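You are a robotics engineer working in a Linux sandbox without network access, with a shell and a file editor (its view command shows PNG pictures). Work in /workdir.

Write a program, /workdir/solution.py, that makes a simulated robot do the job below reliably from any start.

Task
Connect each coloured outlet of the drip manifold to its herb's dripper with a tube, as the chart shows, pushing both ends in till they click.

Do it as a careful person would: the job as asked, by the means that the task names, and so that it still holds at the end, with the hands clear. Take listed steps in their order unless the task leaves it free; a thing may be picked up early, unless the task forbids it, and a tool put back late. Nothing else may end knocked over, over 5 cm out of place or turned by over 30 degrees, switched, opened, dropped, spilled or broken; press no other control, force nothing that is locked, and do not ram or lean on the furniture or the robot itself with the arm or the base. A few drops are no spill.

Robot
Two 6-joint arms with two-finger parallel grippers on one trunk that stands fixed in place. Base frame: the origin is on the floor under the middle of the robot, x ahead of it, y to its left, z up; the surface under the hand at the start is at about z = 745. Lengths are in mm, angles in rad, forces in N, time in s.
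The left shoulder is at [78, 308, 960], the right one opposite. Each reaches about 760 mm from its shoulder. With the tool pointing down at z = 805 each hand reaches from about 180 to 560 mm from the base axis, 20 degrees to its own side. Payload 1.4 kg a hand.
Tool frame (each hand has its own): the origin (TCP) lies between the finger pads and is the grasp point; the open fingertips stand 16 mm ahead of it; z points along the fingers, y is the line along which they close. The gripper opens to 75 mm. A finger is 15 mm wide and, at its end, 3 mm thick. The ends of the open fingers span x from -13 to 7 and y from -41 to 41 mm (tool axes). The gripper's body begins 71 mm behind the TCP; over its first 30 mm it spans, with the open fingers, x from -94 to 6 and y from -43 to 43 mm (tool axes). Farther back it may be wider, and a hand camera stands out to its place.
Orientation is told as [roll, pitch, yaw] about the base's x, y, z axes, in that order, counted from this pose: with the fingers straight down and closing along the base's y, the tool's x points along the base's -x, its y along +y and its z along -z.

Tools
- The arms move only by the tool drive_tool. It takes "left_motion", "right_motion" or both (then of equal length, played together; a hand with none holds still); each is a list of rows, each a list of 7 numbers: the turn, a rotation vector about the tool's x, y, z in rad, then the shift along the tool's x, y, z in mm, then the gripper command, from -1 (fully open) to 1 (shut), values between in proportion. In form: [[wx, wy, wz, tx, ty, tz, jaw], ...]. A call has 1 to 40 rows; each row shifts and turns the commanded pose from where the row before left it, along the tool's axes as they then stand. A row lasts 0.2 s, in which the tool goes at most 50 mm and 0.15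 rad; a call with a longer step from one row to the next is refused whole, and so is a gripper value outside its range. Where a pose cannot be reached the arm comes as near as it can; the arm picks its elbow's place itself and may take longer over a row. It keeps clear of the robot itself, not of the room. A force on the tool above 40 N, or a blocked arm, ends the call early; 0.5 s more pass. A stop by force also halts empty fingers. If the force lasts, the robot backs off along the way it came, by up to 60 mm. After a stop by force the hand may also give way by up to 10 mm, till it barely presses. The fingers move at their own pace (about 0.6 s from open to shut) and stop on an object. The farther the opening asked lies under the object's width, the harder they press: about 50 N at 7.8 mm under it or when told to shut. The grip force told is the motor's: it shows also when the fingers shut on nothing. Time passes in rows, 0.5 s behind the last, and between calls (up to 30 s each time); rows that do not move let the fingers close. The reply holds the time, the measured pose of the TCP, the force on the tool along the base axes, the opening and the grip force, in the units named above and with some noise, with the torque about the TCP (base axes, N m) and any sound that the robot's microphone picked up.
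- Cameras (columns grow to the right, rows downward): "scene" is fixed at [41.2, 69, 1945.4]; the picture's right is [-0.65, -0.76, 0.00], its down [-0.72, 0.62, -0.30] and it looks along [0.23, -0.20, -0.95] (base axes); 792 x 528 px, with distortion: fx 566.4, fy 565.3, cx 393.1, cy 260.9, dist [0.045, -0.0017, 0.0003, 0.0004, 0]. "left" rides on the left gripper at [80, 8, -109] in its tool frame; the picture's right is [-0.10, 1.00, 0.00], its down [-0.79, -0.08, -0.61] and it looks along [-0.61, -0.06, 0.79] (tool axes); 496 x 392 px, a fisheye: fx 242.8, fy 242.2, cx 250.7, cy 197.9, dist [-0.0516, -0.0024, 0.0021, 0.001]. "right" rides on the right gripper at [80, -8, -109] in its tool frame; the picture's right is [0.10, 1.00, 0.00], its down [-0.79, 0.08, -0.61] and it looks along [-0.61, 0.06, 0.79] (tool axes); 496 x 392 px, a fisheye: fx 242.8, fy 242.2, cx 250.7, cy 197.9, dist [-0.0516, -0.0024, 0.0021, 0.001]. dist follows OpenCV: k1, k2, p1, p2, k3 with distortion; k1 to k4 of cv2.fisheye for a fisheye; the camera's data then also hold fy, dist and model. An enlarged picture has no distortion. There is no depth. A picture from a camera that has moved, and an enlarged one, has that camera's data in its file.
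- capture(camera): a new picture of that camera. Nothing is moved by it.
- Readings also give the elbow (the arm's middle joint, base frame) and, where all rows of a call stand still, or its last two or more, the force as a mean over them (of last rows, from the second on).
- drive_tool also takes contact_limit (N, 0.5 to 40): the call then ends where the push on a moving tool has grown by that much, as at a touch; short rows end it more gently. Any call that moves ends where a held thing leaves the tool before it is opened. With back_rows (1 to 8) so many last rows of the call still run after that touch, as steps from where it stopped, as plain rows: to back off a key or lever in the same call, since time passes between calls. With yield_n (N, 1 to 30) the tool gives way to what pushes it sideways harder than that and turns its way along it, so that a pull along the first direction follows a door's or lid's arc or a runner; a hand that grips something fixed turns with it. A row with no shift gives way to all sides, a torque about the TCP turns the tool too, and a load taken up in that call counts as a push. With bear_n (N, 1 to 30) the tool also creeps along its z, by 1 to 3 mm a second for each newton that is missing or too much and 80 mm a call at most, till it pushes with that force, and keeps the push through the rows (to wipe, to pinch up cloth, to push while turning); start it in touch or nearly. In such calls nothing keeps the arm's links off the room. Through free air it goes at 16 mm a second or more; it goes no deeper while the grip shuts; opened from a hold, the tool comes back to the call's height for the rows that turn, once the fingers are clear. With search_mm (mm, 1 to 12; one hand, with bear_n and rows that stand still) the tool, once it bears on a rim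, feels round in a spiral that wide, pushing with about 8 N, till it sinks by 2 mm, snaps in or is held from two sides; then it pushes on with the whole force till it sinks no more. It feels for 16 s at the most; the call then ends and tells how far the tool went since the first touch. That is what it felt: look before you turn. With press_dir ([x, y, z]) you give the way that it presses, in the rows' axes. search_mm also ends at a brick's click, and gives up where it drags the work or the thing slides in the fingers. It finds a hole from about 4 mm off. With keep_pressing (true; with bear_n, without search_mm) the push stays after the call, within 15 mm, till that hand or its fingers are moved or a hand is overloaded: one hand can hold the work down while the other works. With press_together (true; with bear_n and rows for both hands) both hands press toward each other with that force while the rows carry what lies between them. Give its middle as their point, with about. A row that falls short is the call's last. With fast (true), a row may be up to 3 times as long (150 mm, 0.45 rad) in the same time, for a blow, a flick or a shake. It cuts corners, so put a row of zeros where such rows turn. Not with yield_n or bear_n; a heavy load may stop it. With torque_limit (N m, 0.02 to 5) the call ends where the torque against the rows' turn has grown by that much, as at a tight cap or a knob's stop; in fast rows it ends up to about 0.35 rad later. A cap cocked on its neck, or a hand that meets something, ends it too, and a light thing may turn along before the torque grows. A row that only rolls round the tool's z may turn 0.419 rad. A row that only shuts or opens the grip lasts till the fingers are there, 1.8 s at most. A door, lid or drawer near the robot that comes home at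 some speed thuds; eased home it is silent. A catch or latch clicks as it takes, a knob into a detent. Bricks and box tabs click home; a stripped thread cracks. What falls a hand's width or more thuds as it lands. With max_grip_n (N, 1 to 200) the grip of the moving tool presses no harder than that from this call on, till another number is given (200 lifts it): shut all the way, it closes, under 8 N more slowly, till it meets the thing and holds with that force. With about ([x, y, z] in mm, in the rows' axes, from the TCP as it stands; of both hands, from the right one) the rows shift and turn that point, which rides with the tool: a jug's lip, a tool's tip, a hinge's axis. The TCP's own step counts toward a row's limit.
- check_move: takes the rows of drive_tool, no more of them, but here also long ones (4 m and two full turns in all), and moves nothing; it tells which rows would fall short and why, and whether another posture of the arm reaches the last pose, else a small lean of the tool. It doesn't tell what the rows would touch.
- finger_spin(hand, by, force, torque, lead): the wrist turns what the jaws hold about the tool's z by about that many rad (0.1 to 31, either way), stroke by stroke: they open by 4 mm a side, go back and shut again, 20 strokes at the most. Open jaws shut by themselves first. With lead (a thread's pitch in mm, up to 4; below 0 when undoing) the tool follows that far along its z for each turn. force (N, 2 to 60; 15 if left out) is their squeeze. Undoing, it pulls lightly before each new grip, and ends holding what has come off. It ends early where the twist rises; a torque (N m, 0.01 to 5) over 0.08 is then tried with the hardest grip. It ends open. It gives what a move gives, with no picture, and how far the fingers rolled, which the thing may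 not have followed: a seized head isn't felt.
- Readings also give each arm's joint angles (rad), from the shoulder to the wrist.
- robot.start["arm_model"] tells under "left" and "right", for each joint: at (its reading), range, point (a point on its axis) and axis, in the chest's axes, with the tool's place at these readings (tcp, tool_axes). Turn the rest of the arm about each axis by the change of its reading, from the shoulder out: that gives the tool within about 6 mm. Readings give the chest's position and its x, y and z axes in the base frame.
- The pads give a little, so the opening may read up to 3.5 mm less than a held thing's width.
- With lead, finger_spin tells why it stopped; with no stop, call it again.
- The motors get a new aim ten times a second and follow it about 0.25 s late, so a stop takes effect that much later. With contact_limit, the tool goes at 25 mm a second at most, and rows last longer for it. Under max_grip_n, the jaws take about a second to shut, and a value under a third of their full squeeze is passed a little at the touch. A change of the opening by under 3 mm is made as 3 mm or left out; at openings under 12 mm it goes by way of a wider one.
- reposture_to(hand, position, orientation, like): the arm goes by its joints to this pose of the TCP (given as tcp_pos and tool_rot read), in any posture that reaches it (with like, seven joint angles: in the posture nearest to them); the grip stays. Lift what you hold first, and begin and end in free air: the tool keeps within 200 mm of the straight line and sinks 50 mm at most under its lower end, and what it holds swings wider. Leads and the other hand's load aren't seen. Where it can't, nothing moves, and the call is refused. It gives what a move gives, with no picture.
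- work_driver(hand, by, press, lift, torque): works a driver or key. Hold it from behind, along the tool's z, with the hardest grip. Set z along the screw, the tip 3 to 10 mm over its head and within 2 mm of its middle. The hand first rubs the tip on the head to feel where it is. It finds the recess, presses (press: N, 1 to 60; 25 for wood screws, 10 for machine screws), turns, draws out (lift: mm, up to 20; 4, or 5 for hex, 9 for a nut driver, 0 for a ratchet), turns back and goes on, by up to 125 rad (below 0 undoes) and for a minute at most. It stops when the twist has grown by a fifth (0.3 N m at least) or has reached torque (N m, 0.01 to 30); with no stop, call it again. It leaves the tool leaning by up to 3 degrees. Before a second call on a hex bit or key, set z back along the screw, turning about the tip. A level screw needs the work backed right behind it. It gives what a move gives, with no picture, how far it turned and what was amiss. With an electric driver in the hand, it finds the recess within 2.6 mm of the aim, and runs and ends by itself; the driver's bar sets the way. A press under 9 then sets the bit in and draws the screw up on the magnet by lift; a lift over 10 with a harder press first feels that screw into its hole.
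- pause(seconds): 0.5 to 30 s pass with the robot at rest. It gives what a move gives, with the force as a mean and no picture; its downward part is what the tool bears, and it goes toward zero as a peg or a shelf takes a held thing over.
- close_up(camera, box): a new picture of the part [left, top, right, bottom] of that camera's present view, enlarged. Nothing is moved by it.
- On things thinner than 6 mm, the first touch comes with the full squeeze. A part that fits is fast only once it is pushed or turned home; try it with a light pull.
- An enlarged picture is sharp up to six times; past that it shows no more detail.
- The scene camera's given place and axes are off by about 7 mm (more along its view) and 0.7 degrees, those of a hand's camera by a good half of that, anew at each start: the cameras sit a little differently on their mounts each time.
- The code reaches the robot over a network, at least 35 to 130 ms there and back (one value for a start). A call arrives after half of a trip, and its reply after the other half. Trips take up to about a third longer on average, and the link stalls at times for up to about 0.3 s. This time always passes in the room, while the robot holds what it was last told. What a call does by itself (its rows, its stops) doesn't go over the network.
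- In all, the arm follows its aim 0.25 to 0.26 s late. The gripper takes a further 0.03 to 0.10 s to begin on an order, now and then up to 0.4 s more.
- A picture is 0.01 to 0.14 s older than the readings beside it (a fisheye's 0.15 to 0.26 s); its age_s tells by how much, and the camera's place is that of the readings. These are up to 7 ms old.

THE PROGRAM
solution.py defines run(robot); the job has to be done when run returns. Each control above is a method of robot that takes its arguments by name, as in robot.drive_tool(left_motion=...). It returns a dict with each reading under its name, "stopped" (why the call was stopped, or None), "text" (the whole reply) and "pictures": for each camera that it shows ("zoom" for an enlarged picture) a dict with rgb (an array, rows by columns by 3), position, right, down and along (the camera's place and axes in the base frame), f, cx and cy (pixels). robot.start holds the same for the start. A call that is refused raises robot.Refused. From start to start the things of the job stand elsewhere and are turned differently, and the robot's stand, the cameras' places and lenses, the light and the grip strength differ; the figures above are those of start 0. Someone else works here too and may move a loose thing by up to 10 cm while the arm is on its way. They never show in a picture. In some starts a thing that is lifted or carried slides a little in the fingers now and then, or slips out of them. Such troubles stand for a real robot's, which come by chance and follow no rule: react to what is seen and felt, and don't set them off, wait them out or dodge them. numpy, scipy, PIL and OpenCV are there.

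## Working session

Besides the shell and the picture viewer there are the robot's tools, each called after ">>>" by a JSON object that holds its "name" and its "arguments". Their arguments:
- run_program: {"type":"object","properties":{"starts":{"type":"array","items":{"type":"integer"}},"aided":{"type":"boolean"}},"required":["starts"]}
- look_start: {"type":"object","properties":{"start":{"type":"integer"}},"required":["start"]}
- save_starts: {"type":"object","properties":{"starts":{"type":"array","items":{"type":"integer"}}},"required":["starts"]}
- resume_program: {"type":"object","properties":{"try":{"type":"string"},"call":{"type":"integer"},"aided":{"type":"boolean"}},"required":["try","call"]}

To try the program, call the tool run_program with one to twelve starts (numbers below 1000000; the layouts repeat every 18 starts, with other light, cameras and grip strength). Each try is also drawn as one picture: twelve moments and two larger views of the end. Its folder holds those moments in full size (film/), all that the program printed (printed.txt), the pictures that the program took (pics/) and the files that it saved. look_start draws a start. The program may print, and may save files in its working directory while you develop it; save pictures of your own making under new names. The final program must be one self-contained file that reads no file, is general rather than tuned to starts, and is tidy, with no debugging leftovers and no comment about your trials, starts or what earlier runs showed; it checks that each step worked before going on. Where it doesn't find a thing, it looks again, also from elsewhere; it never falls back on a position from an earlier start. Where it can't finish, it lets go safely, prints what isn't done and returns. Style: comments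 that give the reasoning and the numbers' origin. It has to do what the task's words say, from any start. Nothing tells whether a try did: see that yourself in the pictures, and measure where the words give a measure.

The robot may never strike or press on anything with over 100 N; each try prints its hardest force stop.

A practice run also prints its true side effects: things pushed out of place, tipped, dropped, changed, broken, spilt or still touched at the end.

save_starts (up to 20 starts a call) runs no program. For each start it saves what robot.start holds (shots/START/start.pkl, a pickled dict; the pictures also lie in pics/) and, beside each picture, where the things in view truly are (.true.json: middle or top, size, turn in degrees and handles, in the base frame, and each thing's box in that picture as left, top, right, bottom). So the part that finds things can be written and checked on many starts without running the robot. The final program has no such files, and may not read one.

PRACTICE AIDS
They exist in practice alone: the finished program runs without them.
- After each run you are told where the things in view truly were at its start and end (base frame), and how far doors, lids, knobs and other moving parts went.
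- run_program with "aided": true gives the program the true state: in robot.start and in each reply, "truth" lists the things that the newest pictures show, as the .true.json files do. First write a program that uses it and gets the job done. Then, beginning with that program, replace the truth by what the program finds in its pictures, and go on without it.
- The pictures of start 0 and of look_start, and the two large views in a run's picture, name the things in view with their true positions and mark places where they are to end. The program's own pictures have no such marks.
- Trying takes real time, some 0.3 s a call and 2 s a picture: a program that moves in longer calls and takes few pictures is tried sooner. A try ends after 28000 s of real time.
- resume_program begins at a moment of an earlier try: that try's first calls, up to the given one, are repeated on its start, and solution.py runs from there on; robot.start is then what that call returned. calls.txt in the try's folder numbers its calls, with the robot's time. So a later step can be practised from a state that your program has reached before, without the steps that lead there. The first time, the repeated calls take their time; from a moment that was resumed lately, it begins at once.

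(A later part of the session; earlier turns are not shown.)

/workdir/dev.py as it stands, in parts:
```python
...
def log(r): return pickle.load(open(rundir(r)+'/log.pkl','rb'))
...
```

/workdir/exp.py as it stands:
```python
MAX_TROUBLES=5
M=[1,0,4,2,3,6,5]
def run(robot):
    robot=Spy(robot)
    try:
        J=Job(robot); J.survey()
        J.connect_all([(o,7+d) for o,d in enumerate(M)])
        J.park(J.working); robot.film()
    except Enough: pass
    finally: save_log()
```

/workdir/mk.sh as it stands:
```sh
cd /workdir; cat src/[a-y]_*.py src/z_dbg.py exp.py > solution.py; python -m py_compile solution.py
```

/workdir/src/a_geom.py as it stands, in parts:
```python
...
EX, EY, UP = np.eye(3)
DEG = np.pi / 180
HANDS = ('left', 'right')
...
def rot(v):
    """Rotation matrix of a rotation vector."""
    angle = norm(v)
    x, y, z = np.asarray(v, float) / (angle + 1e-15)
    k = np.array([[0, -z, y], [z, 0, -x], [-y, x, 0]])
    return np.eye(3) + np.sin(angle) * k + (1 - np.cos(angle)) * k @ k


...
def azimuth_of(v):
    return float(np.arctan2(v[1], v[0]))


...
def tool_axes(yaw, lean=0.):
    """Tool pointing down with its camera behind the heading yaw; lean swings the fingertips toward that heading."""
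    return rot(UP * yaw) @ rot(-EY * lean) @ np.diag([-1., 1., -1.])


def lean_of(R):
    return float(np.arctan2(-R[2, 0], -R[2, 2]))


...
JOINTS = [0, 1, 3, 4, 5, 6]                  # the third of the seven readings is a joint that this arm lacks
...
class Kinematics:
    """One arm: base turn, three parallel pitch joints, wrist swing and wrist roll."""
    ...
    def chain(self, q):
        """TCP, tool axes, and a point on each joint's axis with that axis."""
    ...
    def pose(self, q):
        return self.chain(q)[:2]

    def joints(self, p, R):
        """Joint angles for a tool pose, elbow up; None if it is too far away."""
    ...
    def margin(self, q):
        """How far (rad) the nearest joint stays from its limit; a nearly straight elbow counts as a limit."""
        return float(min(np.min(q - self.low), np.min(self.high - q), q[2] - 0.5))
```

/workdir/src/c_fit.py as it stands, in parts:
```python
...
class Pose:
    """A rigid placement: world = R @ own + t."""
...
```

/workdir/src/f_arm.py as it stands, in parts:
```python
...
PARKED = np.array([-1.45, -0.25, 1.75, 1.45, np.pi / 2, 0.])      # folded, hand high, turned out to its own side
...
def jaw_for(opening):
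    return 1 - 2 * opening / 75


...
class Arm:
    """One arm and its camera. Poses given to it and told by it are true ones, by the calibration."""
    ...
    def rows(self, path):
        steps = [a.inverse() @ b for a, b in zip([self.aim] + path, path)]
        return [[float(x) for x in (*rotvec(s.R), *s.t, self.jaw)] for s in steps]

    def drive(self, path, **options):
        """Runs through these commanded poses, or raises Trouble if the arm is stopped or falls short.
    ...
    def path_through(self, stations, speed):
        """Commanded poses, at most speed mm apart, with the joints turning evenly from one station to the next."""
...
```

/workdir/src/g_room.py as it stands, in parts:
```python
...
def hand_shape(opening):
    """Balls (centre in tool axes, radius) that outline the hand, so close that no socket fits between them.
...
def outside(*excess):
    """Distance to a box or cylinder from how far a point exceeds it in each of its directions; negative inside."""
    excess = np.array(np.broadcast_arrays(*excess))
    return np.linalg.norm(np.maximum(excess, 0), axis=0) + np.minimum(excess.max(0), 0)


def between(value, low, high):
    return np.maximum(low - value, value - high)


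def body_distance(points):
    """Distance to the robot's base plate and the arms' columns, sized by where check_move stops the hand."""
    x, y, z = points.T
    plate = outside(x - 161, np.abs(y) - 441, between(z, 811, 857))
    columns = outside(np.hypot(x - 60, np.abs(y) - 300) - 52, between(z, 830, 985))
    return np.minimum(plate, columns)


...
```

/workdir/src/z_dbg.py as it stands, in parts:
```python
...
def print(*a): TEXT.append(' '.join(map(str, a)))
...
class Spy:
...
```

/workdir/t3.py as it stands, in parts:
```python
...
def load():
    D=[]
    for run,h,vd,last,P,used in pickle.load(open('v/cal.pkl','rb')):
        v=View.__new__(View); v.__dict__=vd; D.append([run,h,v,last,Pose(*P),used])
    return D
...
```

View /workdir/v/a.png

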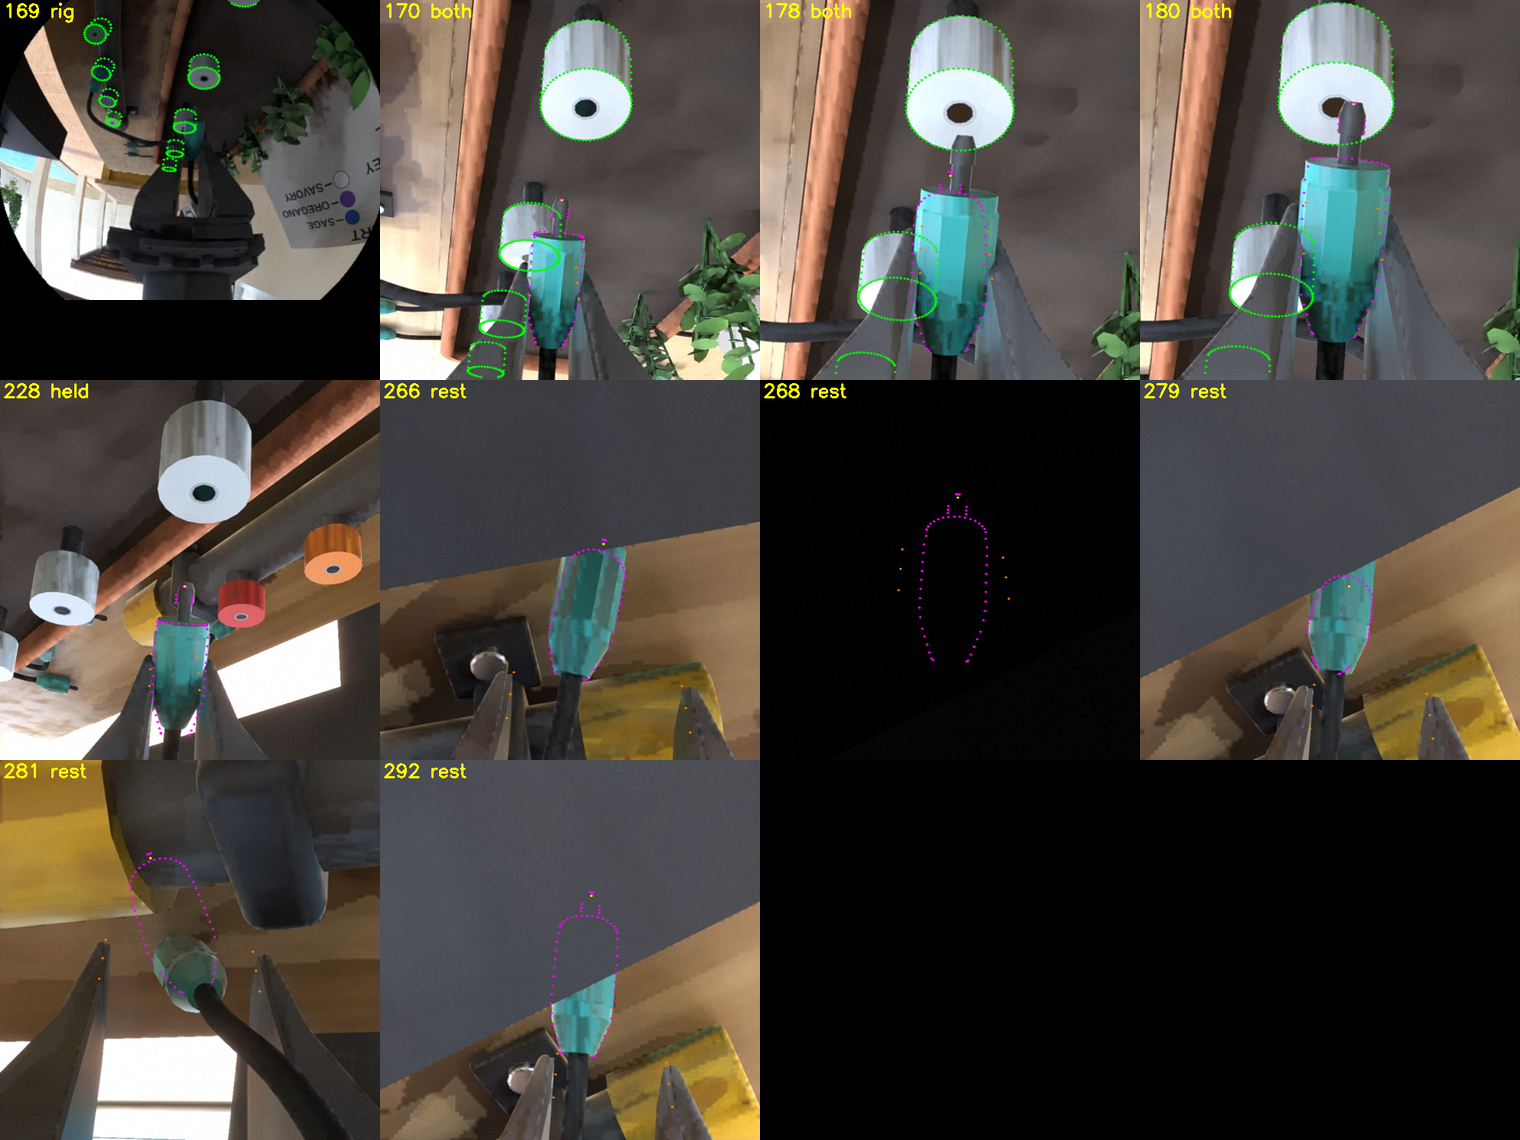

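```bash
cd /workdir && python - <<'E'
exec(open('dev.py').read())
L=log('30:0'); st=L[0][2]
kin=Kinematics(st,'left')
for n in (339,340,344,352):
    name,k,r=L[n]
    print(n,name,r.get('left_tcp_pos'),r.get('left_tool_rot'),r.get('left_joint angles'), len(k.get('left_motion',[])))
    if 'left_joint angles' in r:
        q=np.array(r['left_joint angles'])[JOINTS]; tcp,R,P,A=kin.chain(q); print(P)
        c,rad=hand_shape(23.); X=c@R.T+tcp; d=body_distance(X)-rad; print(d.min(), c[d.argmin()], X[d.argmin()], 'yaw',azimuth_of(-R[:,0])/DEG, lean_of(R)/DEG)
print(L[344][2]['text'][:900]); print(np.array(L[344][1]['left_motion']))
E
grep -n "AGAIN" -B8 runs/030_start2/dbg.txt | cut -c1-230
```

```text
339 drive_tool [95.2, 502.4, 1050.2] [-0.037, -0.246, 1.454] [-1.428, -0.271, 0.0, 1.761, 1.403, 1.541, 0.026] 0
[[  60.1   300.1   960.  ]
 [  62.95  319.9   960.  ]
 [  52.89  249.94 1214.36]
 [  86.95  486.87 1293.94]
 [  89.53  504.81 1222.51]
 [  89.53  504.81 1222.51]]
147.37256037935728 [  86.    0. -122.] [  77.82  390.27 1147.52] yaw 83.35430326532907 14.2030423521203
340 drive_tool [215.5, -26.1, 883.1] [-0.023, 0.122, -1.299] [1.143, 0.682, 0.0, 1.321, 1.262, 1.567, -0.155] 27
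[[  60.1   300.1   960.  ]
 [  68.4   281.9   960.  ]
 [ 137.44  130.49 1164.95]
 [ 240.16  -94.8  1116.81]
 [ 236.39  -86.55 1043.67]
 [ 236.39  -86.55 1043.67]]
45.778811287176396 [  7.  -14.5  16. ] [198.91 -21.55 869.06] yaw -74.43617029337628 -6.953760295478334
344 drive_tool [206.5, 1.5, 838.5] [-0.164, -0.04, -1.384] [1.072, 0.518, 0.0, 1.749, 0.888, 1.401, -0.318] 5
[[  60.1   300.1   960.  ]
 [  69.67  282.54  960.  ]
 [ 132.2   167.75 1189.37]
 [ 240.53  -31.12 1078.28]
 [ 240.06  -30.26 1004.59]
 [ 240.06  -30.26 1004.59]]
23.270135308951282 [  7.   -28.24 -25.4 ] [181.43   5.11 868.14] yaw -79.38505775949162 2.3297493358879895
352 drive_tool [207.6, 0.6, 840.5] [-0.169, -0.051, -1.398] [1.068, 0.513, 0.0, 1.749, 0.887, 1.395, -0.333] 5
[[  60.1   300.1   960.  ]
 [  69.74  282.58  960.  ]
 [ 132.17  169.04 1190.02]
 [ 241.57  -29.88 1080.07]
 [ 241.3   -29.4  1006.37]
 [ 241.3   -29.4  1006.37]]
25.259365689820733 [  7.   -28.24 -25.4 ] [182.88   5.17 869.62] yaw -79.9907877720398 2.9168968378421356
time: 523.7
left_tcp_pos: [206.5, 1.5, 838.5]
left_tool_rot: [-0.164, -0.04, -1.384]
left_wrist_force: [-1.1, 0.9, 0.4]
left_torque: [-0.03, -0.07, 0.02]
left_gripper_width: 22.9
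left_gripper_force: 0.1
left_joint angles: [1.072, 0.518, 0.0, 1.749, 0.888, 1.401, -0.318]
left_elbow: [132.1, 168.1, 1189.0]
left hand out of reach, approached as far as the arm can: row 3 (row 3: the arm would meet the robot's body; short by 14.0 mm and 0.07 rad)
right_tcp_pos: [76.8, -486.1, 1048.0]
right_tool_rot: [0.023, -0.159, -1.498]
right_wrist_force: [0.3, 0.0, -0.8]
right_torque: [0.02, -0.02, -0.01]
right_gripper_width: 26.0
right_gripper_force: 0.0
right_joint angles: [-1.499, -0.258, 0.0, 1.759, 1.484, 1.548, -0.002]
right_elbow: [57.1, -251.9, 1214.9]
left joints allow a turn about the tool's z of: [1.745, -2.443]
chest position: [0.1, 0.1, 960.0]
chest axes: [[1.0, 0.0, 0.0], [0.0, 1.0, 0.0], [0
[[ 0.07 -0.06  0.04  7.54  1.04 19.55  0.39]
 [ 0.06 -0.07  0.04 11.48  0.51 18.3   0.39]
 [ 0.05 -0.08  0.05 15.1  -0.86 16.43  0.39]
 [ 0.04 -0.08  0.05 18.14 -3.09 14.04  0.39]
 [ 0.    0.    0.    0.    0.    0.    0.39]]
322-     socket q 0.70 [ 2.6  4.5 -1.8] tip [-3.7 -0.3  9.9]
323-  held slant 22.6 lat -0.6 face [ 6.6 -1.6 17.9] over 12.0 q 0.38 tilt 1.4 w 12.6 ([436.0, 227.0, 865.0], 8.0, 1)
324-     socket q 0.62 [ 2.3  4.  -4.1] tip [-1.3 -0.3  5.1]
325-  entry side -0.4 up 5.9 along -5.8 theta 47 ([436.0, 227.0, 865.0], 8.0, 1)
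326-  held slant 14.2 lat -0.2 face [ 4.7 -1.4 20.1] over 13.1 q 0.64 tilt 8.3 w 12.6 ([435.0, 222.0, 861.0], 8.0, 1)
327-     socket q 0.63 [ 1.4  4.5 -3.4] tip [-2.8  0.3  0.5]
328-  entry side 0.1 up 1.6 along -5.5 theta 50 ([435.0, 222.0, 861.0], 8.0, 1)
329-  held slant 17.2 lat 0.4 face [ 6.3 -1.3 17.8] over 11.5 q 0.24 tilt 3.1 w 12.6 ([435.0, 224.0, 861.0], 8.0, 8)
330:  AGAIN the connector is not in the hand 513
--
373-     socket q 0.86 [ 0.6 -1.8  1.7] tip [2.  3.8 5. ]
374-  held slant 32.9 lat -0.1 face [ 2.9 -1.1 24.8] over 16.3 q 0.78 tilt 1.4 w 12.6 ([325.0, 115.0, 817.0], 68.0, 1)
375-     socket q 0.70 [-1.1 -1.9  0.5] tip [-3.3  1.7 -1.4]
376-  entry side 1.5 up 0.5 along -4.8 theta 59 ([325.0, 115.0, 817.0], 68.0, 1)
377-  held slant 32.9 lat 0.3 face [ 3.2 -1.  24.5] over 16.1 q 0.75 tilt 0.3 w 12.6 ([329.0, 112.0, 814.0], 69.0, 2)
378-     socket q 0.73 [-2.3 -3.1  0.6] tip [ 1.5  0.  -4.5]
379-  entry side 0.1 up 0.3 along 0.7 theta 60 ([329.0, 112.0, 814.0], 69.0, 2)
380-     # 590 ["left hand out of reach, approached as far as the arm can=row 3 (row 3: the arm would meet the robot's body; short by 8.0 mm and 0.035 rad)"]
381:  AGAIN the arm fell short 590
```

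```bash
cd /workdir && grep -h "entry" runs/030_start*/dbg.txt | cut -c1-120; grep -h -A7 "pivot push 3.0 short" runs/030_start2/dbg.txt | grep -v socket | cut -c1-150 | head -90
```

```text
  entry side 0.0 up 0.5 along -2.8 theta 32 ([280.0, -257.0, 813.0], -178.0, 4)
  entry side 0.2 up 0.9 along 1.7 theta 41 ([385.0, -200.0, 862.0], -144.0, 1)
  entry side 0.0 up 0.7 along -2.2 theta 38 ([384.0, -125.0, 861.0], 35.0, 4)
  entry side 1.8 up 1.0 along -2.4 theta 50 ([279.0, -203.0, 817.0], 34.0, 0)
  entry side -6.9 up 3.5 along -0.7 theta 49 ([285.0, -197.0, 817.0], 34.0, 2)
  entry side 0.2 up 0.2 along -0.0 theta 52 ([280.0, -201.0, 813.0], 34.0, 2)
  entry side 0.1 up 1.0 along -0.9 theta 39 ([330.0, -55.0, 816.0], -178.0, 1)
  entry side 0.0 up 0.1 along -0.9 theta 48 ([434.0, 1.0, 861.0], -132.0, 3)
  entry side 2.1 up 1.0 along -2.3 theta 45 ([328.0, -3.0, 817.0], 14.0, 1)
  entry side 0.1 up 0.5 along 1.6 theta 45 ([330.0, 0.0, 814.0], 14.0, 1)
  entry side -2.8 up 2.1 along 1.1 theta 50 ([434.0, 76.0, 865.0], -34.0, 3)
  entry side 0.0 up -0.5 along 4.8 theta 49 ([436.0, 75.0, 861.0], -34.0, 3)
  entry side -0.6 up 0.3 along -1.5 theta 52 ([435.0, -74.0, 862.0], 169.0, 1)
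  entry side 0.1 up 0.5 along 2.6 theta 53 ([330.0, 56.0, 814.0], 6.0, 1)
  entry side 2.3 up 3.1 along -3.0 theta 25 ([330.0, 56.0, 807.0], 6.0, 0)
  entry side 0.2 up 0.6 along -1.5 theta 26 ([330.0, 56.0, 807.0], 6.0, 0)
  entry side -2.5 up 2.5 along -0.5 theta 45 ([435.0, 74.0, 855.0], -35.0, 0)
  entry side -0.1 up 0.0 along 2.6 theta 46 ([435.0, 74.0, 855.0], -35.0, 0)
  entry side -0.2 up 1.3 along -0.3 theta 41 ([330.0, -56.0, 807.0], -175.0, 1)
  entry side 1.5 up 0.7 along -0.2 theta 50 ([435.0, -74.0, 855.0], 166.0, 2)
  entry side -1.7 up 6.5 along 4.7 theta 48 ([435.0, -74.0, 855.0], 166.0, 2)
  entry side 0.0 up -0.4 along 0.7 theta 51 ([435.0, -74.0, 855.0], 166.0, 2)
  entry side -0.4 up 5.9 along -5.8 theta 47 ([436.0, 227.0, 865.0], 8.0, 1)
  entry side 0.1 up 1.6 along -5.5 theta 50 ([435.0, 222.0, 861.0], 8.0, 1)
  entry side -0.0 up 0.6 along -2.1 theta 34 ([435.0, 223.0, 861.0], -2.0, 4)
  entry side 1.5 up 0.5 along -4.8 theta 59 ([325.0, 115.0, 817.0], 68.0, 1)
  entry side 0.1 up 0.3 along 0.7 theta 60 ([329.0, 112.0, 814.0], 69.0, 2)
  entry side -0.4 up 1.8 along -1.4 theta 58 ([329.0, 110.0, 817.0], 138.0, 1)
  entry side -0.2 up 0.9 along 1.4 theta 58 ([330.0, 111.0, 814.0], 138.0, 1)
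  entry side -0.0 up 0.7 along -1.6 theta 55 ([435.0, -224.0, 862.0], 175.0, 5)
  entry side -1.7 up 0.6 along -3.3 theta 49 ([327.0, -115.0, 817.0], 94.0, 1)
  entry side -0.1 up 0.5 along 1.1 theta 50 ([330.0, -112.0, 814.0], 94.0, 0)
  pivot push 3.0 short -1.0 dz -0.6 give 4.4 [-1.  -2.8 -0.4] (4.2, 0.0)
  pivot push 2.8 short 2.4 dz 0.6 give 4.3 [-0.5 -2.6 -0.1] (3.9, 0.1)
  pivot push 3.3 short -0.9 dz -0.2 give 4.3 [ 0.1 -2.1  0.3] (4.6, 0.1)
  held slant 13.9 lat -0.3 face [ 5.6 -0.4 27.1] over 20.1 q 0.77 tilt 31.1 w 12.6 ([330.0, -63.0, 824.0], -180.0, 30)
  held slant 13.1 lat -0.5 face [ 5.8 -0.7 26.1] over 19.2 q 0.84 tilt 0.7 w 12.6 ([332.0, -53.0, 829.0], -178.0, 1)
  held slant 12.9 lat -0.6 face [ 6.7 -0.2 26.2] over 19.5 q 0.79 tilt 0.5 w 12.6 ([330.0, -55.0, 816.0], -178.0, 1)
--
  pivot push 3.0 short -1.2 dz -0.3 give 6.0 [-0.1  3.  -0.6] (0.1, 5.8)
  pivot push 2.8 short 5.6 dz -0.5 give 6.0 [-3.   2.2  0.4] (0.1, 6.0)
  pivot push 3.7 short -1.8 dz 0.0 give 6.0 [-4.  -0.1 -0.8] (0.0, 6.6)
  held slant 16.8 lat 1.0 face [ 2.4  1.5 22.8] over 15.2 q 0.77 tilt 6.6 w 12.6 ([425.0, 8.0, 870.0], -132.0, 2)
  held slant 18.2 lat 0.1 face [ 1.6  1.  24.3] over 16.3 q 0.77 tilt 1.6 w 12.6 ([434.0, -1.0, 870.0], -132.0, 4)
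  held slant 20.5 lat 0.2 face [ 1.7  1.2 24.8] over 16.7 q 0.87 tilt 2.6 w 12.6 ([434.0, 1.0, 861.0], -132.0, 3)
--
  pivot push 3.0 short -0.5 dz -2.3 give 4.4 [ 1.   2.5 -0.1] (0.1, 4.6)
  pivot push 2.9 short 2.3 dz -0.5 give 4.3 [-0.3  4.8 -2.1] (0.0, 4.5)
  pivot push 3.4 short -0.5 dz -1.2 give 4.3 [0.5 3.3 0.1] (0.1, 4.3)
  held slant 16.4 lat 0.1 face [ 3.9  1.8 27.6] over 20.2 q 0.90 tilt 25.1 w 12.6 ([329.0, 9.0, 822.0], 13.0, 24)
  held slant 16.7 lat 0.1 face [ 4.   1.3 27.3] over 19.9 q 0.75 tilt 0.4 w 12.6 ([332.0, -3.0, 827.0], 14.0, 1)
  held slant 16.7 lat 0.0 face [ 4.2  1.2 26.9] over 19.6 q 0.70 tilt 0.3 w 12.6 ([328.0, -3.0, 817.0], 14.0, 1)
--
  pivot push 3.0 short -3.6 dz -0.4 give 5.1 [ 0.6 -1.8  0.6] (4.6, 0.1)
  pivot push 2.3 short 4.6 dz 0.5 give 5.0 [-1.9 -0.9 -0.1] (4.8, 0.1)
  pivot push 3.2 short 0.4 dz 0.1 give 5.1 [ 0.4 -2.6 -0.7] (4.5, 0.0)
  held slant 21.0 lat 0.0 face [ 4.6 -0.8 20.6] over 13.7 q 0.75 tilt 17.6 w 12.6 ([431.0, 68.0, 875.0], -34.0, 19)
  held slant 22.2 lat 0.4 face [ 4.6 -0.7 21.4] over 14.5 q 0.80 tilt 1.2 w 12.6 ([436.0, 76.0, 874.0], -34.0, 2)
  held slant 21.8 lat 0.3 face [ 4.8 -0.8 20.7] over 13.9 q 0.84 tilt 1.1 w 12.6 ([434.0, 76.0, 865.0], -34.0, 3)
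--
  pivot push 3.0 short -0.5 dz -1.7 give 5.9 [-0.6 -3.  -0.3] (5.5, 0.1)
  pivot push 2.9 short 0.7 dz 1.4 give 5.9 [ 2.8 -4.9  0.9] (6.3, 0.1)
  held slant 25.4 lat -0.4 face [ 5.8 -1.1 25.6] over 18.8 q 0.77 tilt 10.2 w 12.6 ([436.0, -85.0, 876.0], 169.0, 9)
  held slant 25.1 lat 0.3 face [ 5.8 -0.4 25.5] over 18.8 q 0.70 tilt 1.2 w 12.6 ([437.0, -73.0, 875.0], 169.0, 1)
  held slant 29.5 lat -1.6 face [ 8.3 -0.9 21.6] over 16.4 q 0.62 tilt 5.1 w 12.6 ([435.0, -74.0, 862.0], 169.0, 1)
--
  pivot push 3.0 short -15.8 dz 0.2 give 5.8 [-1.  -1.6  1.1] (0.0, 6.2)
  pivot push 0.3 short -1.9 dz 0.0 give 5.7 [-0.6 -0.4  0.4] (0.1, 6.7)
  held slant 62.2 lat 0.4 face [15.9  1.  18.9] over 20.0 q 0.80 tilt 42.4 w 12.2 ([332.0, 57.0, 827.0], 20.0, 44)
  pivot push 3.0 short 1.8 dz -0.5 give 5.6 [ 0.6 -4.1  0.1] (0.1, 5.7)
  pivot push 3.3 short 3.6 dz 2.6 give 5.6 [ 1.7 -2.2  0.9] (0.0, 5.9)
  pivot push 4.0 short 1.2 dz 0.8 give 5.6 [3.  0.6 0.9] (0.0, 5.8)
  held slant 23.6 lat -0.0 face [ 6.1  0.7 26.9] over 20.2 q 0.84 tilt 5.4 w 12.6 ([337.0, 46.0, 822.0], 6.0, 5)
  held slant 24.9 lat 0.0 face [ 5.7  0.7 27.6] over 20.6 q 0.83 tilt 0.8 w 12.6 ([328.0, 57.0, 823.0], 6.0, 0)
  held slant 24.4 lat 0.2 face [ 6.   0.7 27.4] over 20.6 q 0.80 tilt 0.5 w 12.6 ([330.0, 56.0, 814.0], 6.0, 1)
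--
  pivot push 3.0 short 3.1 dz -0.1 give 4.3 [0.4 3.4 0.4] (5.6, 0.0)
  pivot push 3.7 short -4.2 dz 0.7 give 4.4 [ 3.8  0.4 -0.9] (5.6, 0.1)
  held slant -4.1 lat -0.6 face [ 0.9 -1.6 22.6] over 14.4 q 1.00 tilt 36.0 w 12.6 ([330.0, 56.0, 807.0], 6.0, 0)
  held slant -3.6 lat -0.4 face [ 0.4 -1.7 23.1] over 15.0 q 1.00 tilt 0.5 w 12.6 ([330.0, 56.0, 807.0], 6.0, 0)
  held slant -3.8 lat -0.4 face [ 0.8 -1.5 22.3] over 14.2 q 0.96 tilt 0.9 w 12.6 ([330.0, 56.0, 807.0], 6.0, 0)
--
  pivot push 3.0 short -0.3 dz -0.1 give 5.3 [-1.4 -2.1 -1. ] (4.9, 0.1)
  pivot push 2.9 short 1.5 dz 0.7 give 5.3 [ 1.3 -2.6  0.5] (5.8, 0.1)
  held slant 18.1 lat -0.3 face [ 6.  -1.3 21.6] over 15.1 q 0.84 tilt 2.7 w 12.6 ([435.0, 74.0, 855.0], -35.0, 0)
  held slant 18.6 lat 0.0 face [ 5.8 -0.9 21.9] over 15.3 q 0.80 tilt 0.6 w 12.6 ([435.0, 74.0, 855.0], -35.0, 0)
  held slant 19.2 lat -0.0 face [ 5.7 -1.2 22.6] over 16.0 q 0.83 tilt 0.6 w 12.6 ([435.0, 74.0, 855.0], -35.0, 0)
--
  pivot push 3.0 short -0.2 dz -0.1 give 4.1 [ 0.2 -3.7  0.4] (0.0, 5.8)
  pivot push 2.9 short -1.8 dz -0.1 give 4.2 [ 0.4 -1.6  0.3] (0.1, 5.1)
  held slant 13.6 lat 0.6 face [ 2.7  0.4 28.7] over 21.0 q 0.87 tilt 21.6 w 12.6 ([352.0, -276.0, 752.0], -106.0, 90)
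  held slant 12.0 lat 0.5 face [ 2.9  0.  27.3] over 19.7 q 0.97 tilt 1.9 w 12.6 ([330.0, -56.0, 807.0], -175.0, 1)
  held slant 11.3 lat 0.5 face [ 2.6 -0.1 27. ] over 19.3 q 0.91 tilt 0.8 w 12.6 ([330.0, -56.0, 807.0], -175.0, 1)
--
  pivot push 3.0 short -1.9 dz -2.8 give 5.2 [-1.7  2.9  1. ] (0.1, 5.8)
  pivot push 2.6 short 3.2 dz -2.3 give 5.2 [-2.   0.9  0.9] (0.1, 5.6)
  pivot push 3.2 short 0.4 dz -2.3 give 5.2 [-3.9  1.  -0.2] (0.0, 5.8)
  held slant 19.5 lat 0.3 face [ 3.7  1.5 22.4] over 15.1 q 0.80 tilt 2.4 w 12.6 ([435.0, -74.0, 855.0], 166.0, 2)
  held slant 20.5 lat -0.3 face [ 3.2  1.4 22.9] over 15.4 q 0.81 tilt 1.3 w 12.6 ([435.0, -74.0, 855.0], 166.0, 2)
  held slant 18.7 lat 0.0 face [ 3.5  1.2 22. ] over 14.7 q 0.84 tilt 1.9 w 12.6 ([435.0, -74.0, 855.0], 166.0, 2)
--
  pivot push 3.0 short 0.0 dz 0.4 give 4.9 [-3.8  4.8 -1. ] (5.8, 0.0)
  pivot push 3.0 short -1.5 dz 2.2 give 5.0 [-0.9  3.1  0.2] (4.2, 0.1)
  held slant 20.4 lat 0.9 face [ 4.1 -1.7 22. ] over 14.9 q 0.63 tilt 14.4 w 12.6 ([438.0, 232.0, 870.0], 8.0, 13)
  held slant 21.6 lat -0.5 face [ 6.5 -1.5 18.2] over 12.3 q 0.41 tilt 1.7 w 12.6 ([436.0, 225.0, 870.0], 8.0, 2)
  held slant 22.6 lat -0.6 face [ 6.6 -1.6 17.9] over 12.0 q 0.38 tilt 1.4 w 12.6 ([436.0, 227.0, 865.0], 8.0, 1)
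  entry side -0.4 up 5.9 along -5.8 theta 47 ([436.0, 227.0, 865.0], 8.0, 1)
--
  pivot push 3.0 short -2.8 dz -0.8 give 5.1 [-0.7  2.6 -1.5] (6.3, 0.0)
  pivot push 2.5 short 0.5 dz -0.1 give 5.1 [0.1 2.5 0.4] (6.4, 0.0)
  held slant 15.0 lat 3.0 face [ 4.1 -0.  22.9] over 15.7 q 0.43 tilt 3.1 w 12.6 ([438.0, 234.0, 872.0], -2.0, 4)
  pivot push 3.0 short -4.6 dz -1.9 give 5.1 [2.  2.8 0.9] (5.7, 0.1)
  pivot push 2.1 short -1.3 dz -1.4 give 5.1 [-0.6  2.  -0.9] (6.1, 0.1)
  held slant 5.9 lat -0.3 face [ 0.4 -1.9 22.6] over 14.7 q 0.70 tilt 8.3 w 12.6 ([439.0, 233.0, 867.0], -2.0, 5)
  held slant 6.0 lat -0.3 face [-0.  -1.5 23.1] over 15.2 q 1.00 tilt 0.1 w 12.6 ([436.0, 224.0, 867.0], -2.0, 3)
  held slant 6.1 lat -0.4 face [-0.1 -2.  23.5] over 15.5 q 1.00 tilt 1.0 w 12.6 ([435.0, 223.0, 861.0], -2.0, 4)
--
  pivot push 3.0 short 2.8 dz 0.7 give 6.6 [ 3.6 -1.6  0.8] (5.4, 0.1)
  pivot push 3.4 short 6.9 dz 2.4 give 6.5 [3.4 0.2 0.9] (5.2, 0.0)
  pivot push 4.5 short 1.8 dz 0.6 give 6.5 [ 2.7 -0.3  2. ] (5.5, 0.1)
  held slant 29.7 lat -0.6 face [ 3.3 -0.9 24.1] over 16.1 q 0.77 tilt 8.7 w 12.6 ([346.0, 108.0, 824.0], 69.0, 10)
  held slant 32.5 lat -0.3 face [ 3.  -0.8 25.2] over 16.7 q 0.85 tilt 3.0 w 12.6 ([332.0, 115.0, 823.0], 68.0, 2)
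```

```bash
cd /workdir && cat > exp_body.py <<'E'
MAX_TROUBLES=5
def run(robot):
    robot=Spy(robot); rng=np.random.default_rng(1); out=[]
    try:
        arms=[Arm(robot,h) for h in HANDS]
        arms[1].drive(arms[1].path_through([PARKED],45))
        a=arms[0]
        a.drive(a.path_through([a.kin.joints(np.array([330,150,950.]),tool_axes(-0.5))],45))
        while len(out)<420:
            y=rng.uniform(-120,560); z=rng.uniform(755,900); yaw=rng.uniform(-np.pi,np.pi); lean=rng.uniform(-25,50)*DEG
            R=tool_axes(yaw,lean)@rot(EX*rng.normal()*12*DEG)
            a.jaw=jaw_for(23)
            c,rad=hand_shape(23.)
            xs=np.arange(480,60,-2.); d=[(body_distance(c@R.T+[x,y,z])-rad).min() for x in xs]
            k=np.argmax(np.array(d)<70); 
            if k==0: continue
            path=[Pose([xs[k],y,z+60],R)]+[Pose([xs[k]-3*i,y,z],R) for i in range(36)]
            qs=[a.kin.joints(p.t,p.R) for p in path]
            if any(q is None or a.kin.margin(q)<0.03 for q in qs[:28]): continue
            mid=Pose(*a.kin.pose((a.q+qs[0])/2))
            r=robot.check_move(left_motion=a.rows([mid]+path))
            out.append((np.array([p.t for p in [mid]+path]),R,r['text']))
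    finally: pickle.dump(out,open('body.pkl','wb'))
E
cp exp_body.py exp.py && sh mk.sh
```

```text
(no output)
```

>>> {"name": "run_program", "arguments": {"starts": [0], "aided": true}}

```text
start 0: the program ran to its end; ended at 76 s after 422 calls; force stops 0; side effects: none; picture: runs/031_start0/film.png
truly, at the start (base frame, mm): drip tube middle [465.0, 140.0, 749.0]; tube connector middle [311.0, 96.0, 752.0], turned -74.0 degrees; tube connector middle [619.0, 182.0, 752.0], turned -75.0 degrees; drip tube middle [449.0, -487.0, 749.0]; tube connector middle [289.0, -492.0, 752.0], turned -88.0 degrees; tube connector middle [609.0, -481.0, 752.0], turned -88.0 degrees; drip tube middle [371.0, 148.0, 749.0]; tube connector middle [212.0, 133.0, 752.0], turned -85.0 degrees; tube connector middle [528.0, 179.0, 752.0], turned -77.0 degrees; drip tube middle [449.0, -537.0, 749.0]; tube connector middle [290.0, -554.0, 752.0], turned -84.0 degrees; tube connector middle [609.0, -520.0, 752.0], turned -84.0 degrees; drip tube middle [478.0, 215.0, 749.0]; tube connector middle [318.0, 202.0, 752.0], turned -85.0 degrees; tube connector middle [637.0, 227.0, 752.0], turned -85.0 degrees; drip tube middle [446.0, -629.0, 749.0]
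truly, at the end (base frame, mm): drip tube middle [465.0, 140.0, 749.0]; tube connector middle [311.0, 96.0, 752.0], turned -74.0 degrees; drip tube middle [449.0, -487.0, 749.0]; tube connector middle [289.0, -492.0, 752.0], turned -88.0 degrees; tube connector middle [609.0, -481.0, 752.0], turned -88.0 degrees; drip tube middle [371.0, 148.0, 749.0]; tube connector middle [212.0, 133.0, 752.0], turned -85.0 degrees; drip tube middle [449.0, -537.0, 749.0]; tube connector middle [290.0, -554.0, 752.0], turned -84.0 degrees; tube connector middle [609.0, -520.0, 752.0], turned -84.0 degrees; drip tube middle [478.0, 215.0, 749.0]; tube connector middle [318.0, 202.0, 752.0], turned -85.0 degrees; tube connector middle [637.0, 227.0, 752.0], turned -85.0 degrees; drip tube middle [446.0, -629.0, 749.0]; tube connector middle [287.0, -620.0, 752.0], turned -94.0 degrees; tube connector middle [606.0, -640.0, 752.0], turned -94.0 degrees
```

```bash
cd /workdir && python - <<'E'
import pickle,glob
o=pickle.load(open(sorted(glob.glob('runs/*/body.pkl'))[-1],'rb'))
for i in (0,1,2,3): print(o[i][2][:700],'\n')
E
```

```text
left hand would fall short: row 28, 29, 30, 31, 32, 33, 34, 35, 36, 37, 38 (row 28: the arm would meet the robot's body; short by 4.0 mm and 0.0 rad; no clear posture reaches the last pose from here; it does with the tool turned by [0.14, 0.209, -0.017] rad about the base axes) 

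left hand would fall short: row 25, 26, 27, 28, 29, 30, 31, 32, 33, 34, 35, 36, 37, 38 (row 25: the arm would meet the robot's body; short by 3.0 mm and 0.0 rad; no clear posture reaches the last pose from here) 

left hand would fall short: row 35, 36, 37, 38 (row 35: the arm would meet the robot's body; short by 4.0 mm and 0.0 rad; no clear posture reaches the last pose from here; it does with the tool turned by [-0.087, 0.506, 0.087] rad about the base axes) 

left hand would fall short: row 21, 22, 23, 24, 25, 26, 27, 28, 29, 30, 31, 32, 33, 34, 35, 36, 37, 38 (row 21: the arm would meet the robot's body; short by 4.0 mm and 0.0 rad; no clear posture reaches the last pose from here) 
```

```bash
cd /workdir && cat > t20.py <<'E'
exec(open('dev.py').read())
o=pickle.load(open('runs/031_start0/body.pkl','rb'))
S=[]
for P,R,t in o:
    m=re.search(r"\(row (\d+): the arm would meet the robot's body; short by ([\d.]+)",t)
    if m and int(m[1])>4:
        i=int(m[1])-1; S.append((P[i]+[float(m[2]),0,0],R))
print(len(S),len(o))
c,rad=hand_shape(23.)
rows=[]
for p,R in S:
    X=c@R.T+p; d=body_distance(X)-rad; k=d.argmin()
    rows.append((d[k],*c[k],*X[k],azimuth_of(-R[:,0])/DEG,lean_of(R)/DEG))
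rows=np.array(rows)
print(np.percentile(rows[:,0],[0,5,25,50,75,95,100]))
if __name__=='__main__':
  np.set_printoptions(precision=0)
  print(rows[np.argsort(-rows[:,0])][:70])
E
python t20.py
```

```text
305 420
[-10.1   -4.55   9.21  17.27  22.84  26.78  36.88]
[[  37.  -61.  -43. -101.  147.  293.  994.  -96.    5.]
 [  33.  -94.  -43.  -71.  142.  276.  941. -116.  -10.]
 [  33.    7.  -22.  -12.  180.  145.  884.  -81.   18.]
 [  32.   -8.  -14.   16.  186.  284.  863. -101.   20.]
 [  32.  -27.   43. -101.  137.  269.  988.   74.   16.]
 [  31.   -8.  -14.   16.  186.   37.  861. -104.   38.]
 [  31.   -8.  -14.   16.  186.  188.  851.  -96.   31.]
 [  30.   -8.   14.   16.  136.  221.  881.   22.  -17.]
 [  30.    7.   18.    2.  180.  170.  871.   58.    6.]
 [  30.  -24.  -19.   -0.  191.  200.  834.  -91.   16.]
 [  29.  -24.   19.   -0.  188.  261.  868.   83.  -10.]
 [  29.   -8.  -14.   16.  167.  196.  879.   72.  -21.]
 [  28.    7.  -22.  -12.  183.   86.  874.  -94.   30.]
 [  27.    7.  -22.  -12.  181.  394.  876.  -59.   -1.]
 [  27.    7.  -38.  -53.  188.  209.  858.  -83.   13.]
 [  27.  -27.  -43.  -71.  188.  296.  861.  -92.   12.]
 [  27.  -74.  -36.  -44.  188.  125.  832.  -90.    6.]
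 [  27.    6.  -43.  -71.  186.   61.  865.  -97.   38.]
 [  27.    7.   14.   16.  182.  -79.  847.   44.   -7.]
 [  26.  -44.   43.  -71.  187.  349.  862.   92.   19.]
 [  26.  -94.   38.  -53.  187.  382.  847.  102.   -6.]
 [  26.    6.  -43.  -71.  187.   80.  839.  -88.   20.]
 [  26.  -13.  -16.   11.  179.  -12.  866. -145.   40.]
 [  26.    7.   34.  -39.  187.  439.  827.   89.   47.]
 [  26.    7.   14.   16.  169.  302.  875.  100.    7.]
 [  26.    7.   22.  -12.  187.  318.  854.   65.   -1.]
 [  26.  -24.  -19.   -0.  186.  290.  864. -104.   20.]
 [  26.    7.  -22.  -12.  187.  269.  860.  -90.    5.]
 [  26.    7.  -34.  -39.  187.  201.  859.  -65.   -2.]
 [  26.    7.   38.  -53.  187.  319.  860.   73.  -21.]
 [  26.  -94.   38.  -53.  184.  415.  868.  110.   38.]
 [  26.  -94.   38.  -53.  187.  362.  855.  105.   10.]
 [  25.    7.  -28.  -25.  186.  -96.  812.  -68.   17.]
 [  25.    6.  -43.  -71.  179.   90.  875.  -64.  -13.]
 [  25.    7.  -22.  -12.  186.  124.  859.  -80.   24.]
 [  25.    7.  -14.   16.  154.  220.  876. -128.   16.]
 [  25.    7.  -34.  -39.  186.   -1.  862.  -65.  -15.]
 [  25.   -8.  -14.   16.  136.  350.  876.   -0.  -23.]
 [  25.  -24.  -19.   -0.  186.  169.  861. -108.   31.]
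 [  25.  -94.  -43.  -71.  186.  186.  833.  -93.  -10.]
 [  25.  -45.  -34.  -39.  186.  141.  858.  -94.   48.]
 [  25.    7.   38.  -53.  184.  184.  868.   75.   -2.]
 [  25.  -94.  -38.  -53.  186.  314.  854.  -99.  -18.]
 [  25.  -94.  -43.  -71.  179.   34.  875.  -90.  -18.]
 [  25.    7.  -22.  -12.  178.  410.  875.  -68.    3.]
 [  25.  -34.  -22.  -11.  185.  189.  862. -103.   33.]
 [  25.    6.  -43.  -71.  181.  289.  872.  -63.  -18.]
 [  24.  -94.  -43.  -71.  179.  183.  873. -107.   -2.]
 [  24.  -27.   43.  -71.  185.  423.  859.   95.   31.]
 [  24.    7.   14.   16.  178.  332.  864.   86.   34.]
 [  24.  -94.   38.  -53.  185.  366.  855.  112.    8.]
 [  24.    7.  -34.  -39.  185.  433.  861.  -82.   -4.]
 [  24.  -94.  -43.  -71.  185.  232.  851.  -96.  -24.]
 [  24.   -8.  -14.   16.  173.   -0.  870. -136.   36.]
 [  24.    6.  -43. -101.  130.  330.  984.  -55.   17.]
 [  24.  -24.   19.   -0.  184.  288.  864.  106.   12.]
 [  24.    6.  -43.  -71.  182.  118.  868.  -70.  -12.]
 [  24.    7.   14.   16.  179.   43.  857.   43.   22.]
 [  24.   -8.   14.   16.  178.  272.  863.  116.    4.]
 [  24.  -50.  -29.  -27.  182.  -26.  869.  -90.   -1.]
 [  24.    7.  -38.  -53.  185.  260.  859.  -77.   19.]
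 [  24.   -8.   14.   16.  163.  345.  875.  126.   -9.]
 [  24.    7.   28.  -25.  183.  325.  865.   86.    0.]
 [  24.    7.   14.   16.  162.  289.  875.   68.   13.]
 [  24.  -94.  -43.  -71.  185.   79.  849.  -96.  -18.]
 [  23.    7.  -14.   16.  178.  169.  853.  -34.  -14.]
 [  23.    7.  -28.  -25.  184.   24.  857.  -83.    0.]
 [  23.    7.  -28.  -25.  177.  453.  869.  -67.  -11.]
 [  23.    6.   43.  -71.  183.  158.  864.   68.  -13.]
 [  23.  -39.   24.  -16.  183.  316.  863.   96.   13.]]
```

```bash
cd /workdir && cat > t21.py <<'E'
__name__='x'
exec(open('t20.py').read())
from scipy.optimize import least_squares
for op in (23.,50.,75.):
    c,rad=hand_shape(op); d=np.array([(body_distance(c@R.T+p)-np.maximum(rad,0)).min() for p,R in S]); print(op,np.percentile(d,[0,5,25,50,75,95,100]))
P=np.array([p for p,R in S]); Rs=np.array([R for p,R in S])
def pts(x):
    # stations along z: (z, xmin, xmax, half y), camera ball
    st=x[:16].reshape(4,4); out=[]
    for a,b in zip(st,st[1:]):
        for s in np.linspace(0,1,4):
            z,x0,x1,h=a+(b-a)*s
            out+=[[xx,sg*h,z,0] for xx in np.linspace(x0,x1,4) for sg in(-1,0,1)]
    out+=[[x[16],0,x[17],x[18]],[(x[16]+6)/2,0,-110,x[19]]]
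    return np.array(out)
def dist(X,x):
    a,b,z=X.T
    plate=outside(a-x[20],np.abs(b)-x[21],between(z,x[22],x[23]))
    col=outside(np.hypot(a-60,np.abs(b)-300)-x[24],between(z,830,x[25]))
    return np.minimum(plate,col)
def res(x,full=False):
    B=pts(x); X=np.einsum('nij,kj->nki',Rs,B[:,:3])+P[:,None]
    d=dist(X.reshape(-1,3),x).reshape(len(P),-1)-B[:,3]
    if full: return d.min(1),B[d.argmin(1)],X[np.arange(len(P)),d.argmin(1)]
    return np.r_[d.min(1),0.02*(x-x0)]
x0=np.array([16,-13,7,41, -38,-60,7,50, -55,-94,7,50, -105,-94,7,43, 86,-122,20,8, 161,441,811,857,52,985.])
r=least_squares(res,x0,loss='soft_l1',f_scale=2,diff_step=1e-2); print(r.x[:16].reshape(4,4),r.x[16:])
d,B,X=res(r.x,True); print(np.percentile(d,[0,1,5,25,50,75,95,99,100]))
np.set_printoptions(precision=0)
for i in np.r_[np.argsort(-d)[:10],np.argsort(d)[:8]]: print(round(d[i],1),B[i],X[i])
E
python t21.py
```

```text
305 420
[-10.1   -4.55   9.21  17.27  22.84  26.78  36.88]
23.0 [-10.1   -4.57   8.35  16.63  21.66  25.85  33.32]
50.0 [-10.1   -4.55   5.76   9.25  12.3   16.13  27.12]
75.0 [-10.1   -4.57   0.37   2.01   3.58  12.12  19.07]
[[  6.93  -4.82   1.32  33.99]
 [-42.65 -54.75   1.87  44.9 ]
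 [-61.39 -86.48   0.71  55.29]
 [-96.56 -81.03 -59.36  43.19]] [  80.85 -126.49    8.23    6.98  172.5   442.52  801.36  868.16   76.22  985.  ]
[-14.7   -7.64  -4.1   -1.19  -0.05   0.92   3.68   7.8    9.58]
9.6 [  81.    0. -126.    8.] [132. 239. 951.]
9.4 [  81.    0. -126.    8.] [190. 243. 835.]
8.0 [  81.    0. -126.    8.] [189.  54. 869.]
7.8 [  81.    0. -126.    8.] [189. 247. 848.]
7.7 [  81.    0. -126.    8.] [152. 307. 963.]
7.3 [  81.    0. -126.    8.] [188. 172. 827.]
7.2 [  81.    0. -126.    8.] [188. 168. 870.]
6.9 [  81.    0. -126.    8.] [188. 356. 842.]
6.8 [  81.    0. -126.    8.] [143. 263. 969.]
6.5 [  81.    0. -126.    8.] [187. 376. 870.]
-14.7 [  81.    0. -126.    8.] [129. 313. 940.]
-10.4 [  81.    0. -126.    8.] [131. 280. 937.]
-9.2 [  81.    0. -126.    8.] [172. 392. 826.]
-7.6 [  81.    0. -126.    8.] [173.  78. 820.]
-7.5 [-5.  0.  7.  0.] [159. 271. 861.]
-6.8 [  81.    0. -126.    8.] [134. 276. 934.]
-5.2 [  81.    0. -126.    8.] [176.  12. 836.]
-4.9 [  2. -38. -10.   0.] [128. 279. 917.]
```

```bash
cd /workdir && cat > t21.py <<'E'
__name__='x'
exec(open('t20.py').read())
c,rad=hand_shape(75.); rad=np.maximum(rad,0); rows=[]
for p,R in S:
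    X=c@R.T+p; d=body_distance(X)-rad; k=d.argmin()
    rows.append((d[k],*c[k],*X[k],azimuth_of(-R[:,0])/DEG,lean_of(R)/DEG))
rows=np.array(rows); np.set_printoptions(precision=0)
r=rows[np.argsort(-rows[:,0])]; print(r[:45]); print(r[-25:])
E
python t21.py
```

```text
305 420
[-10.1   -4.55   9.21  17.27  22.84  26.78  36.88]
[[  19.   86.    0. -122.  151.  305.  957.   61.   27.]
 [  18.   86.    0. -122.  127.  240.  946.   -0.    7.]
 [  17.  -10.  -64.  -53.  113.  255.  944. -128.   16.]
 [  17.    7.  -64.  -53.  128.  312.  935.  -55.   17.]
 [  16.    7.   64.  -53.  126.  285.  951.   68.   13.]
 [  15.  -27.   64.  -53.  125.  319.  953.  100.    7.]
 [  15.  -27.   64.  -53.  110.  345.  944.  126.   -9.]
 [  15.    7.  -40.   16.  165.  348.  872.  -96.    5.]
 [  15.    7.   64.  -53.  102.  353.  940.  101.   14.]
 [  15.  -44.   64.  -53.  122.  275.  942.   72.  -21.]
 [  14.   86.    0. -122.  137.  262.  966.   -1.  -10.]
 [  14.    7.   64.  -53.  120.  273.  948.   22.  -17.]
 [  13.    7.  -40.   16.  120.  325.  877.   -0.  -23.]
 [  13.    7.   40.   16.  165.  259.  870.   74.   16.]
 [  12.    7.   40.   16.  162.  247.  869.  116.    4.]
 [  12.  -94.  -64.  -53.  123.  289.  925. -116.  -10.]
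 [  12.   86.    0. -122.  139.  272.  954.  -16.   22.]
 [  11.   86.    0. -122.  115.  237.  968.  -33.   16.]
 [  11.   86.    0. -122.  123.  245.  941.   52.   27.]
 [  11.   86.    0. -122.  118.  360.  933.   76.   40.]
 [  10.   86.    0. -122.  142.  306.  964.   23.   -9.]
 [  10.   86.    0. -122.  119.  243.  967.  -52.   15.]
 [  10.   86.    0. -122.  136.  271.  973.  -27.   25.]
 [   9.   86.    0. -122.  136.  270.  971.  -28.   19.]
 [   9.  -94.  -43. -101.  170.   75.  829.  -92.   -9.]
 [   9.    7.   64.  -53.  115.  326.  941.  101.  -18.]
 [   9.  -10.  -64.  -53.  169.  -97.  808.  -62.   45.]
 [   8.  -94.  -43. -101.  169.  136.  849. -117.  -24.]
 [   8.    7.  -44.    2.  169.   10.  811.   -8.  -21.]
 [   7.    7.  -44.    2.  168.   50.  817.   -6.  -21.]
 [   7.   86.    0. -122.  188.  243.  829.   47.   37.]
 [   7.  -94.  -43. -101.  168. -102.  844. -142.   -6.]
 [   7.   86.    0. -122.  187.   52.  863.   55.   28.]
 [   7.  -94.  -43. -101.  168.   31.  847. -135.  -14.]
 [   7.   86.    0. -122.  187.  167.  863.   47.   41.]
 [   7.   86.    0. -122.  187.  375.  864.   73.   40.]
 [   7.   86.    0. -122.  188.  170.  821.   63.   34.]
 [   7.   -8.  -40.   16.  126.  260.  864.  -84.   -4.]
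 [   6.  -94.  -64.  -53.  167.   35.  823. -165.  -17.]
 [   6.    7.   40.   16.  152.  334.  863.   86.   34.]
 [   6.    7.  -60.  -39.  167.   25.  816.  -12.  -21.]
 [   6.   86.    0. -122.  187.  354.  835.   65.   38.]
 [   6.    7.  -44.    2.  166.    1.  807.  -15.  -19.]
 [   6.   -8.   40.   16.  156.  335.  863.  -18.   -1.]
 [   6.  -94.   64.  -53.  162.  371.  805.  109.  -23.]]
[[  -2.  -28.  -60.  -39.  158.  439.  816.  -44.    9.]
 [  -3.   86.    0. -122.  176.  278.  866.   36.    9.]
 [  -3.   86.    0. -122.  178.   43.  831.  -11.   27.]
 [  -3.   86.    0. -122.  167.   80.  873.  -32.   14.]
 [  -4.    7.  -64.  -53.  157.  434.  833.  -27.   15.]
 [  -4.  -94.  -43. -101.  157.   58.  836. -168.  -22.]
 [  -4.   86.    0. -122.  177.  -32.  830.    1.   33.]
 [  -4.   86.    0. -122.  170.  384.  870.   64.   46.]
 [  -5.   86.    0. -122.  176.  280.  845.    5.   32.]
 [  -5.   86.    0. -122.  176.  205.  851.  -27.   29.]
 [  -5.   86.    0. -122.  176.  379.  830.  -33.   27.]
 [  -5.   86.    0. -122.  167.  406.  871.  -55.   18.]
 [  -5.   86.    0. -122.  173.  344.  865.  -23.   49.]
 [  -5.   86.    0. -122.  176.  312.  832.   22.   45.]
 [  -5.   86.    0. -122.  176.   26.  853.  -33.   33.]
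 [  -5.   86.    0. -122.  176.   13.  829.  -25.   47.]
 [  -6.   86.    0. -122.  171.   64.  867.  -25.    8.]
 [  -6.  -29.  -46.   -6.  152.  435.  834.  -26.  -15.]
 [  -6.   86.    0. -122.  173.   68.  865.  -52.   32.]
 [  -6.   86.    0. -122.  175.   79.  813.  -79.   49.]
 [  -6.   86.    0. -122.  172.  341.  865.  -43.   40.]
 [  -6.   86.    0. -122.  124.  315.  936.  -28.   -2.]
 [  -7.   86.    0. -122.  174.  407.  831.  -47.   25.]
 [ -10.   86.    0. -122.  159.  437.  867.   -1.   15.]
 [ -10.   86.    0. -122.  171.  393.  819.  -59.   41.]]
```

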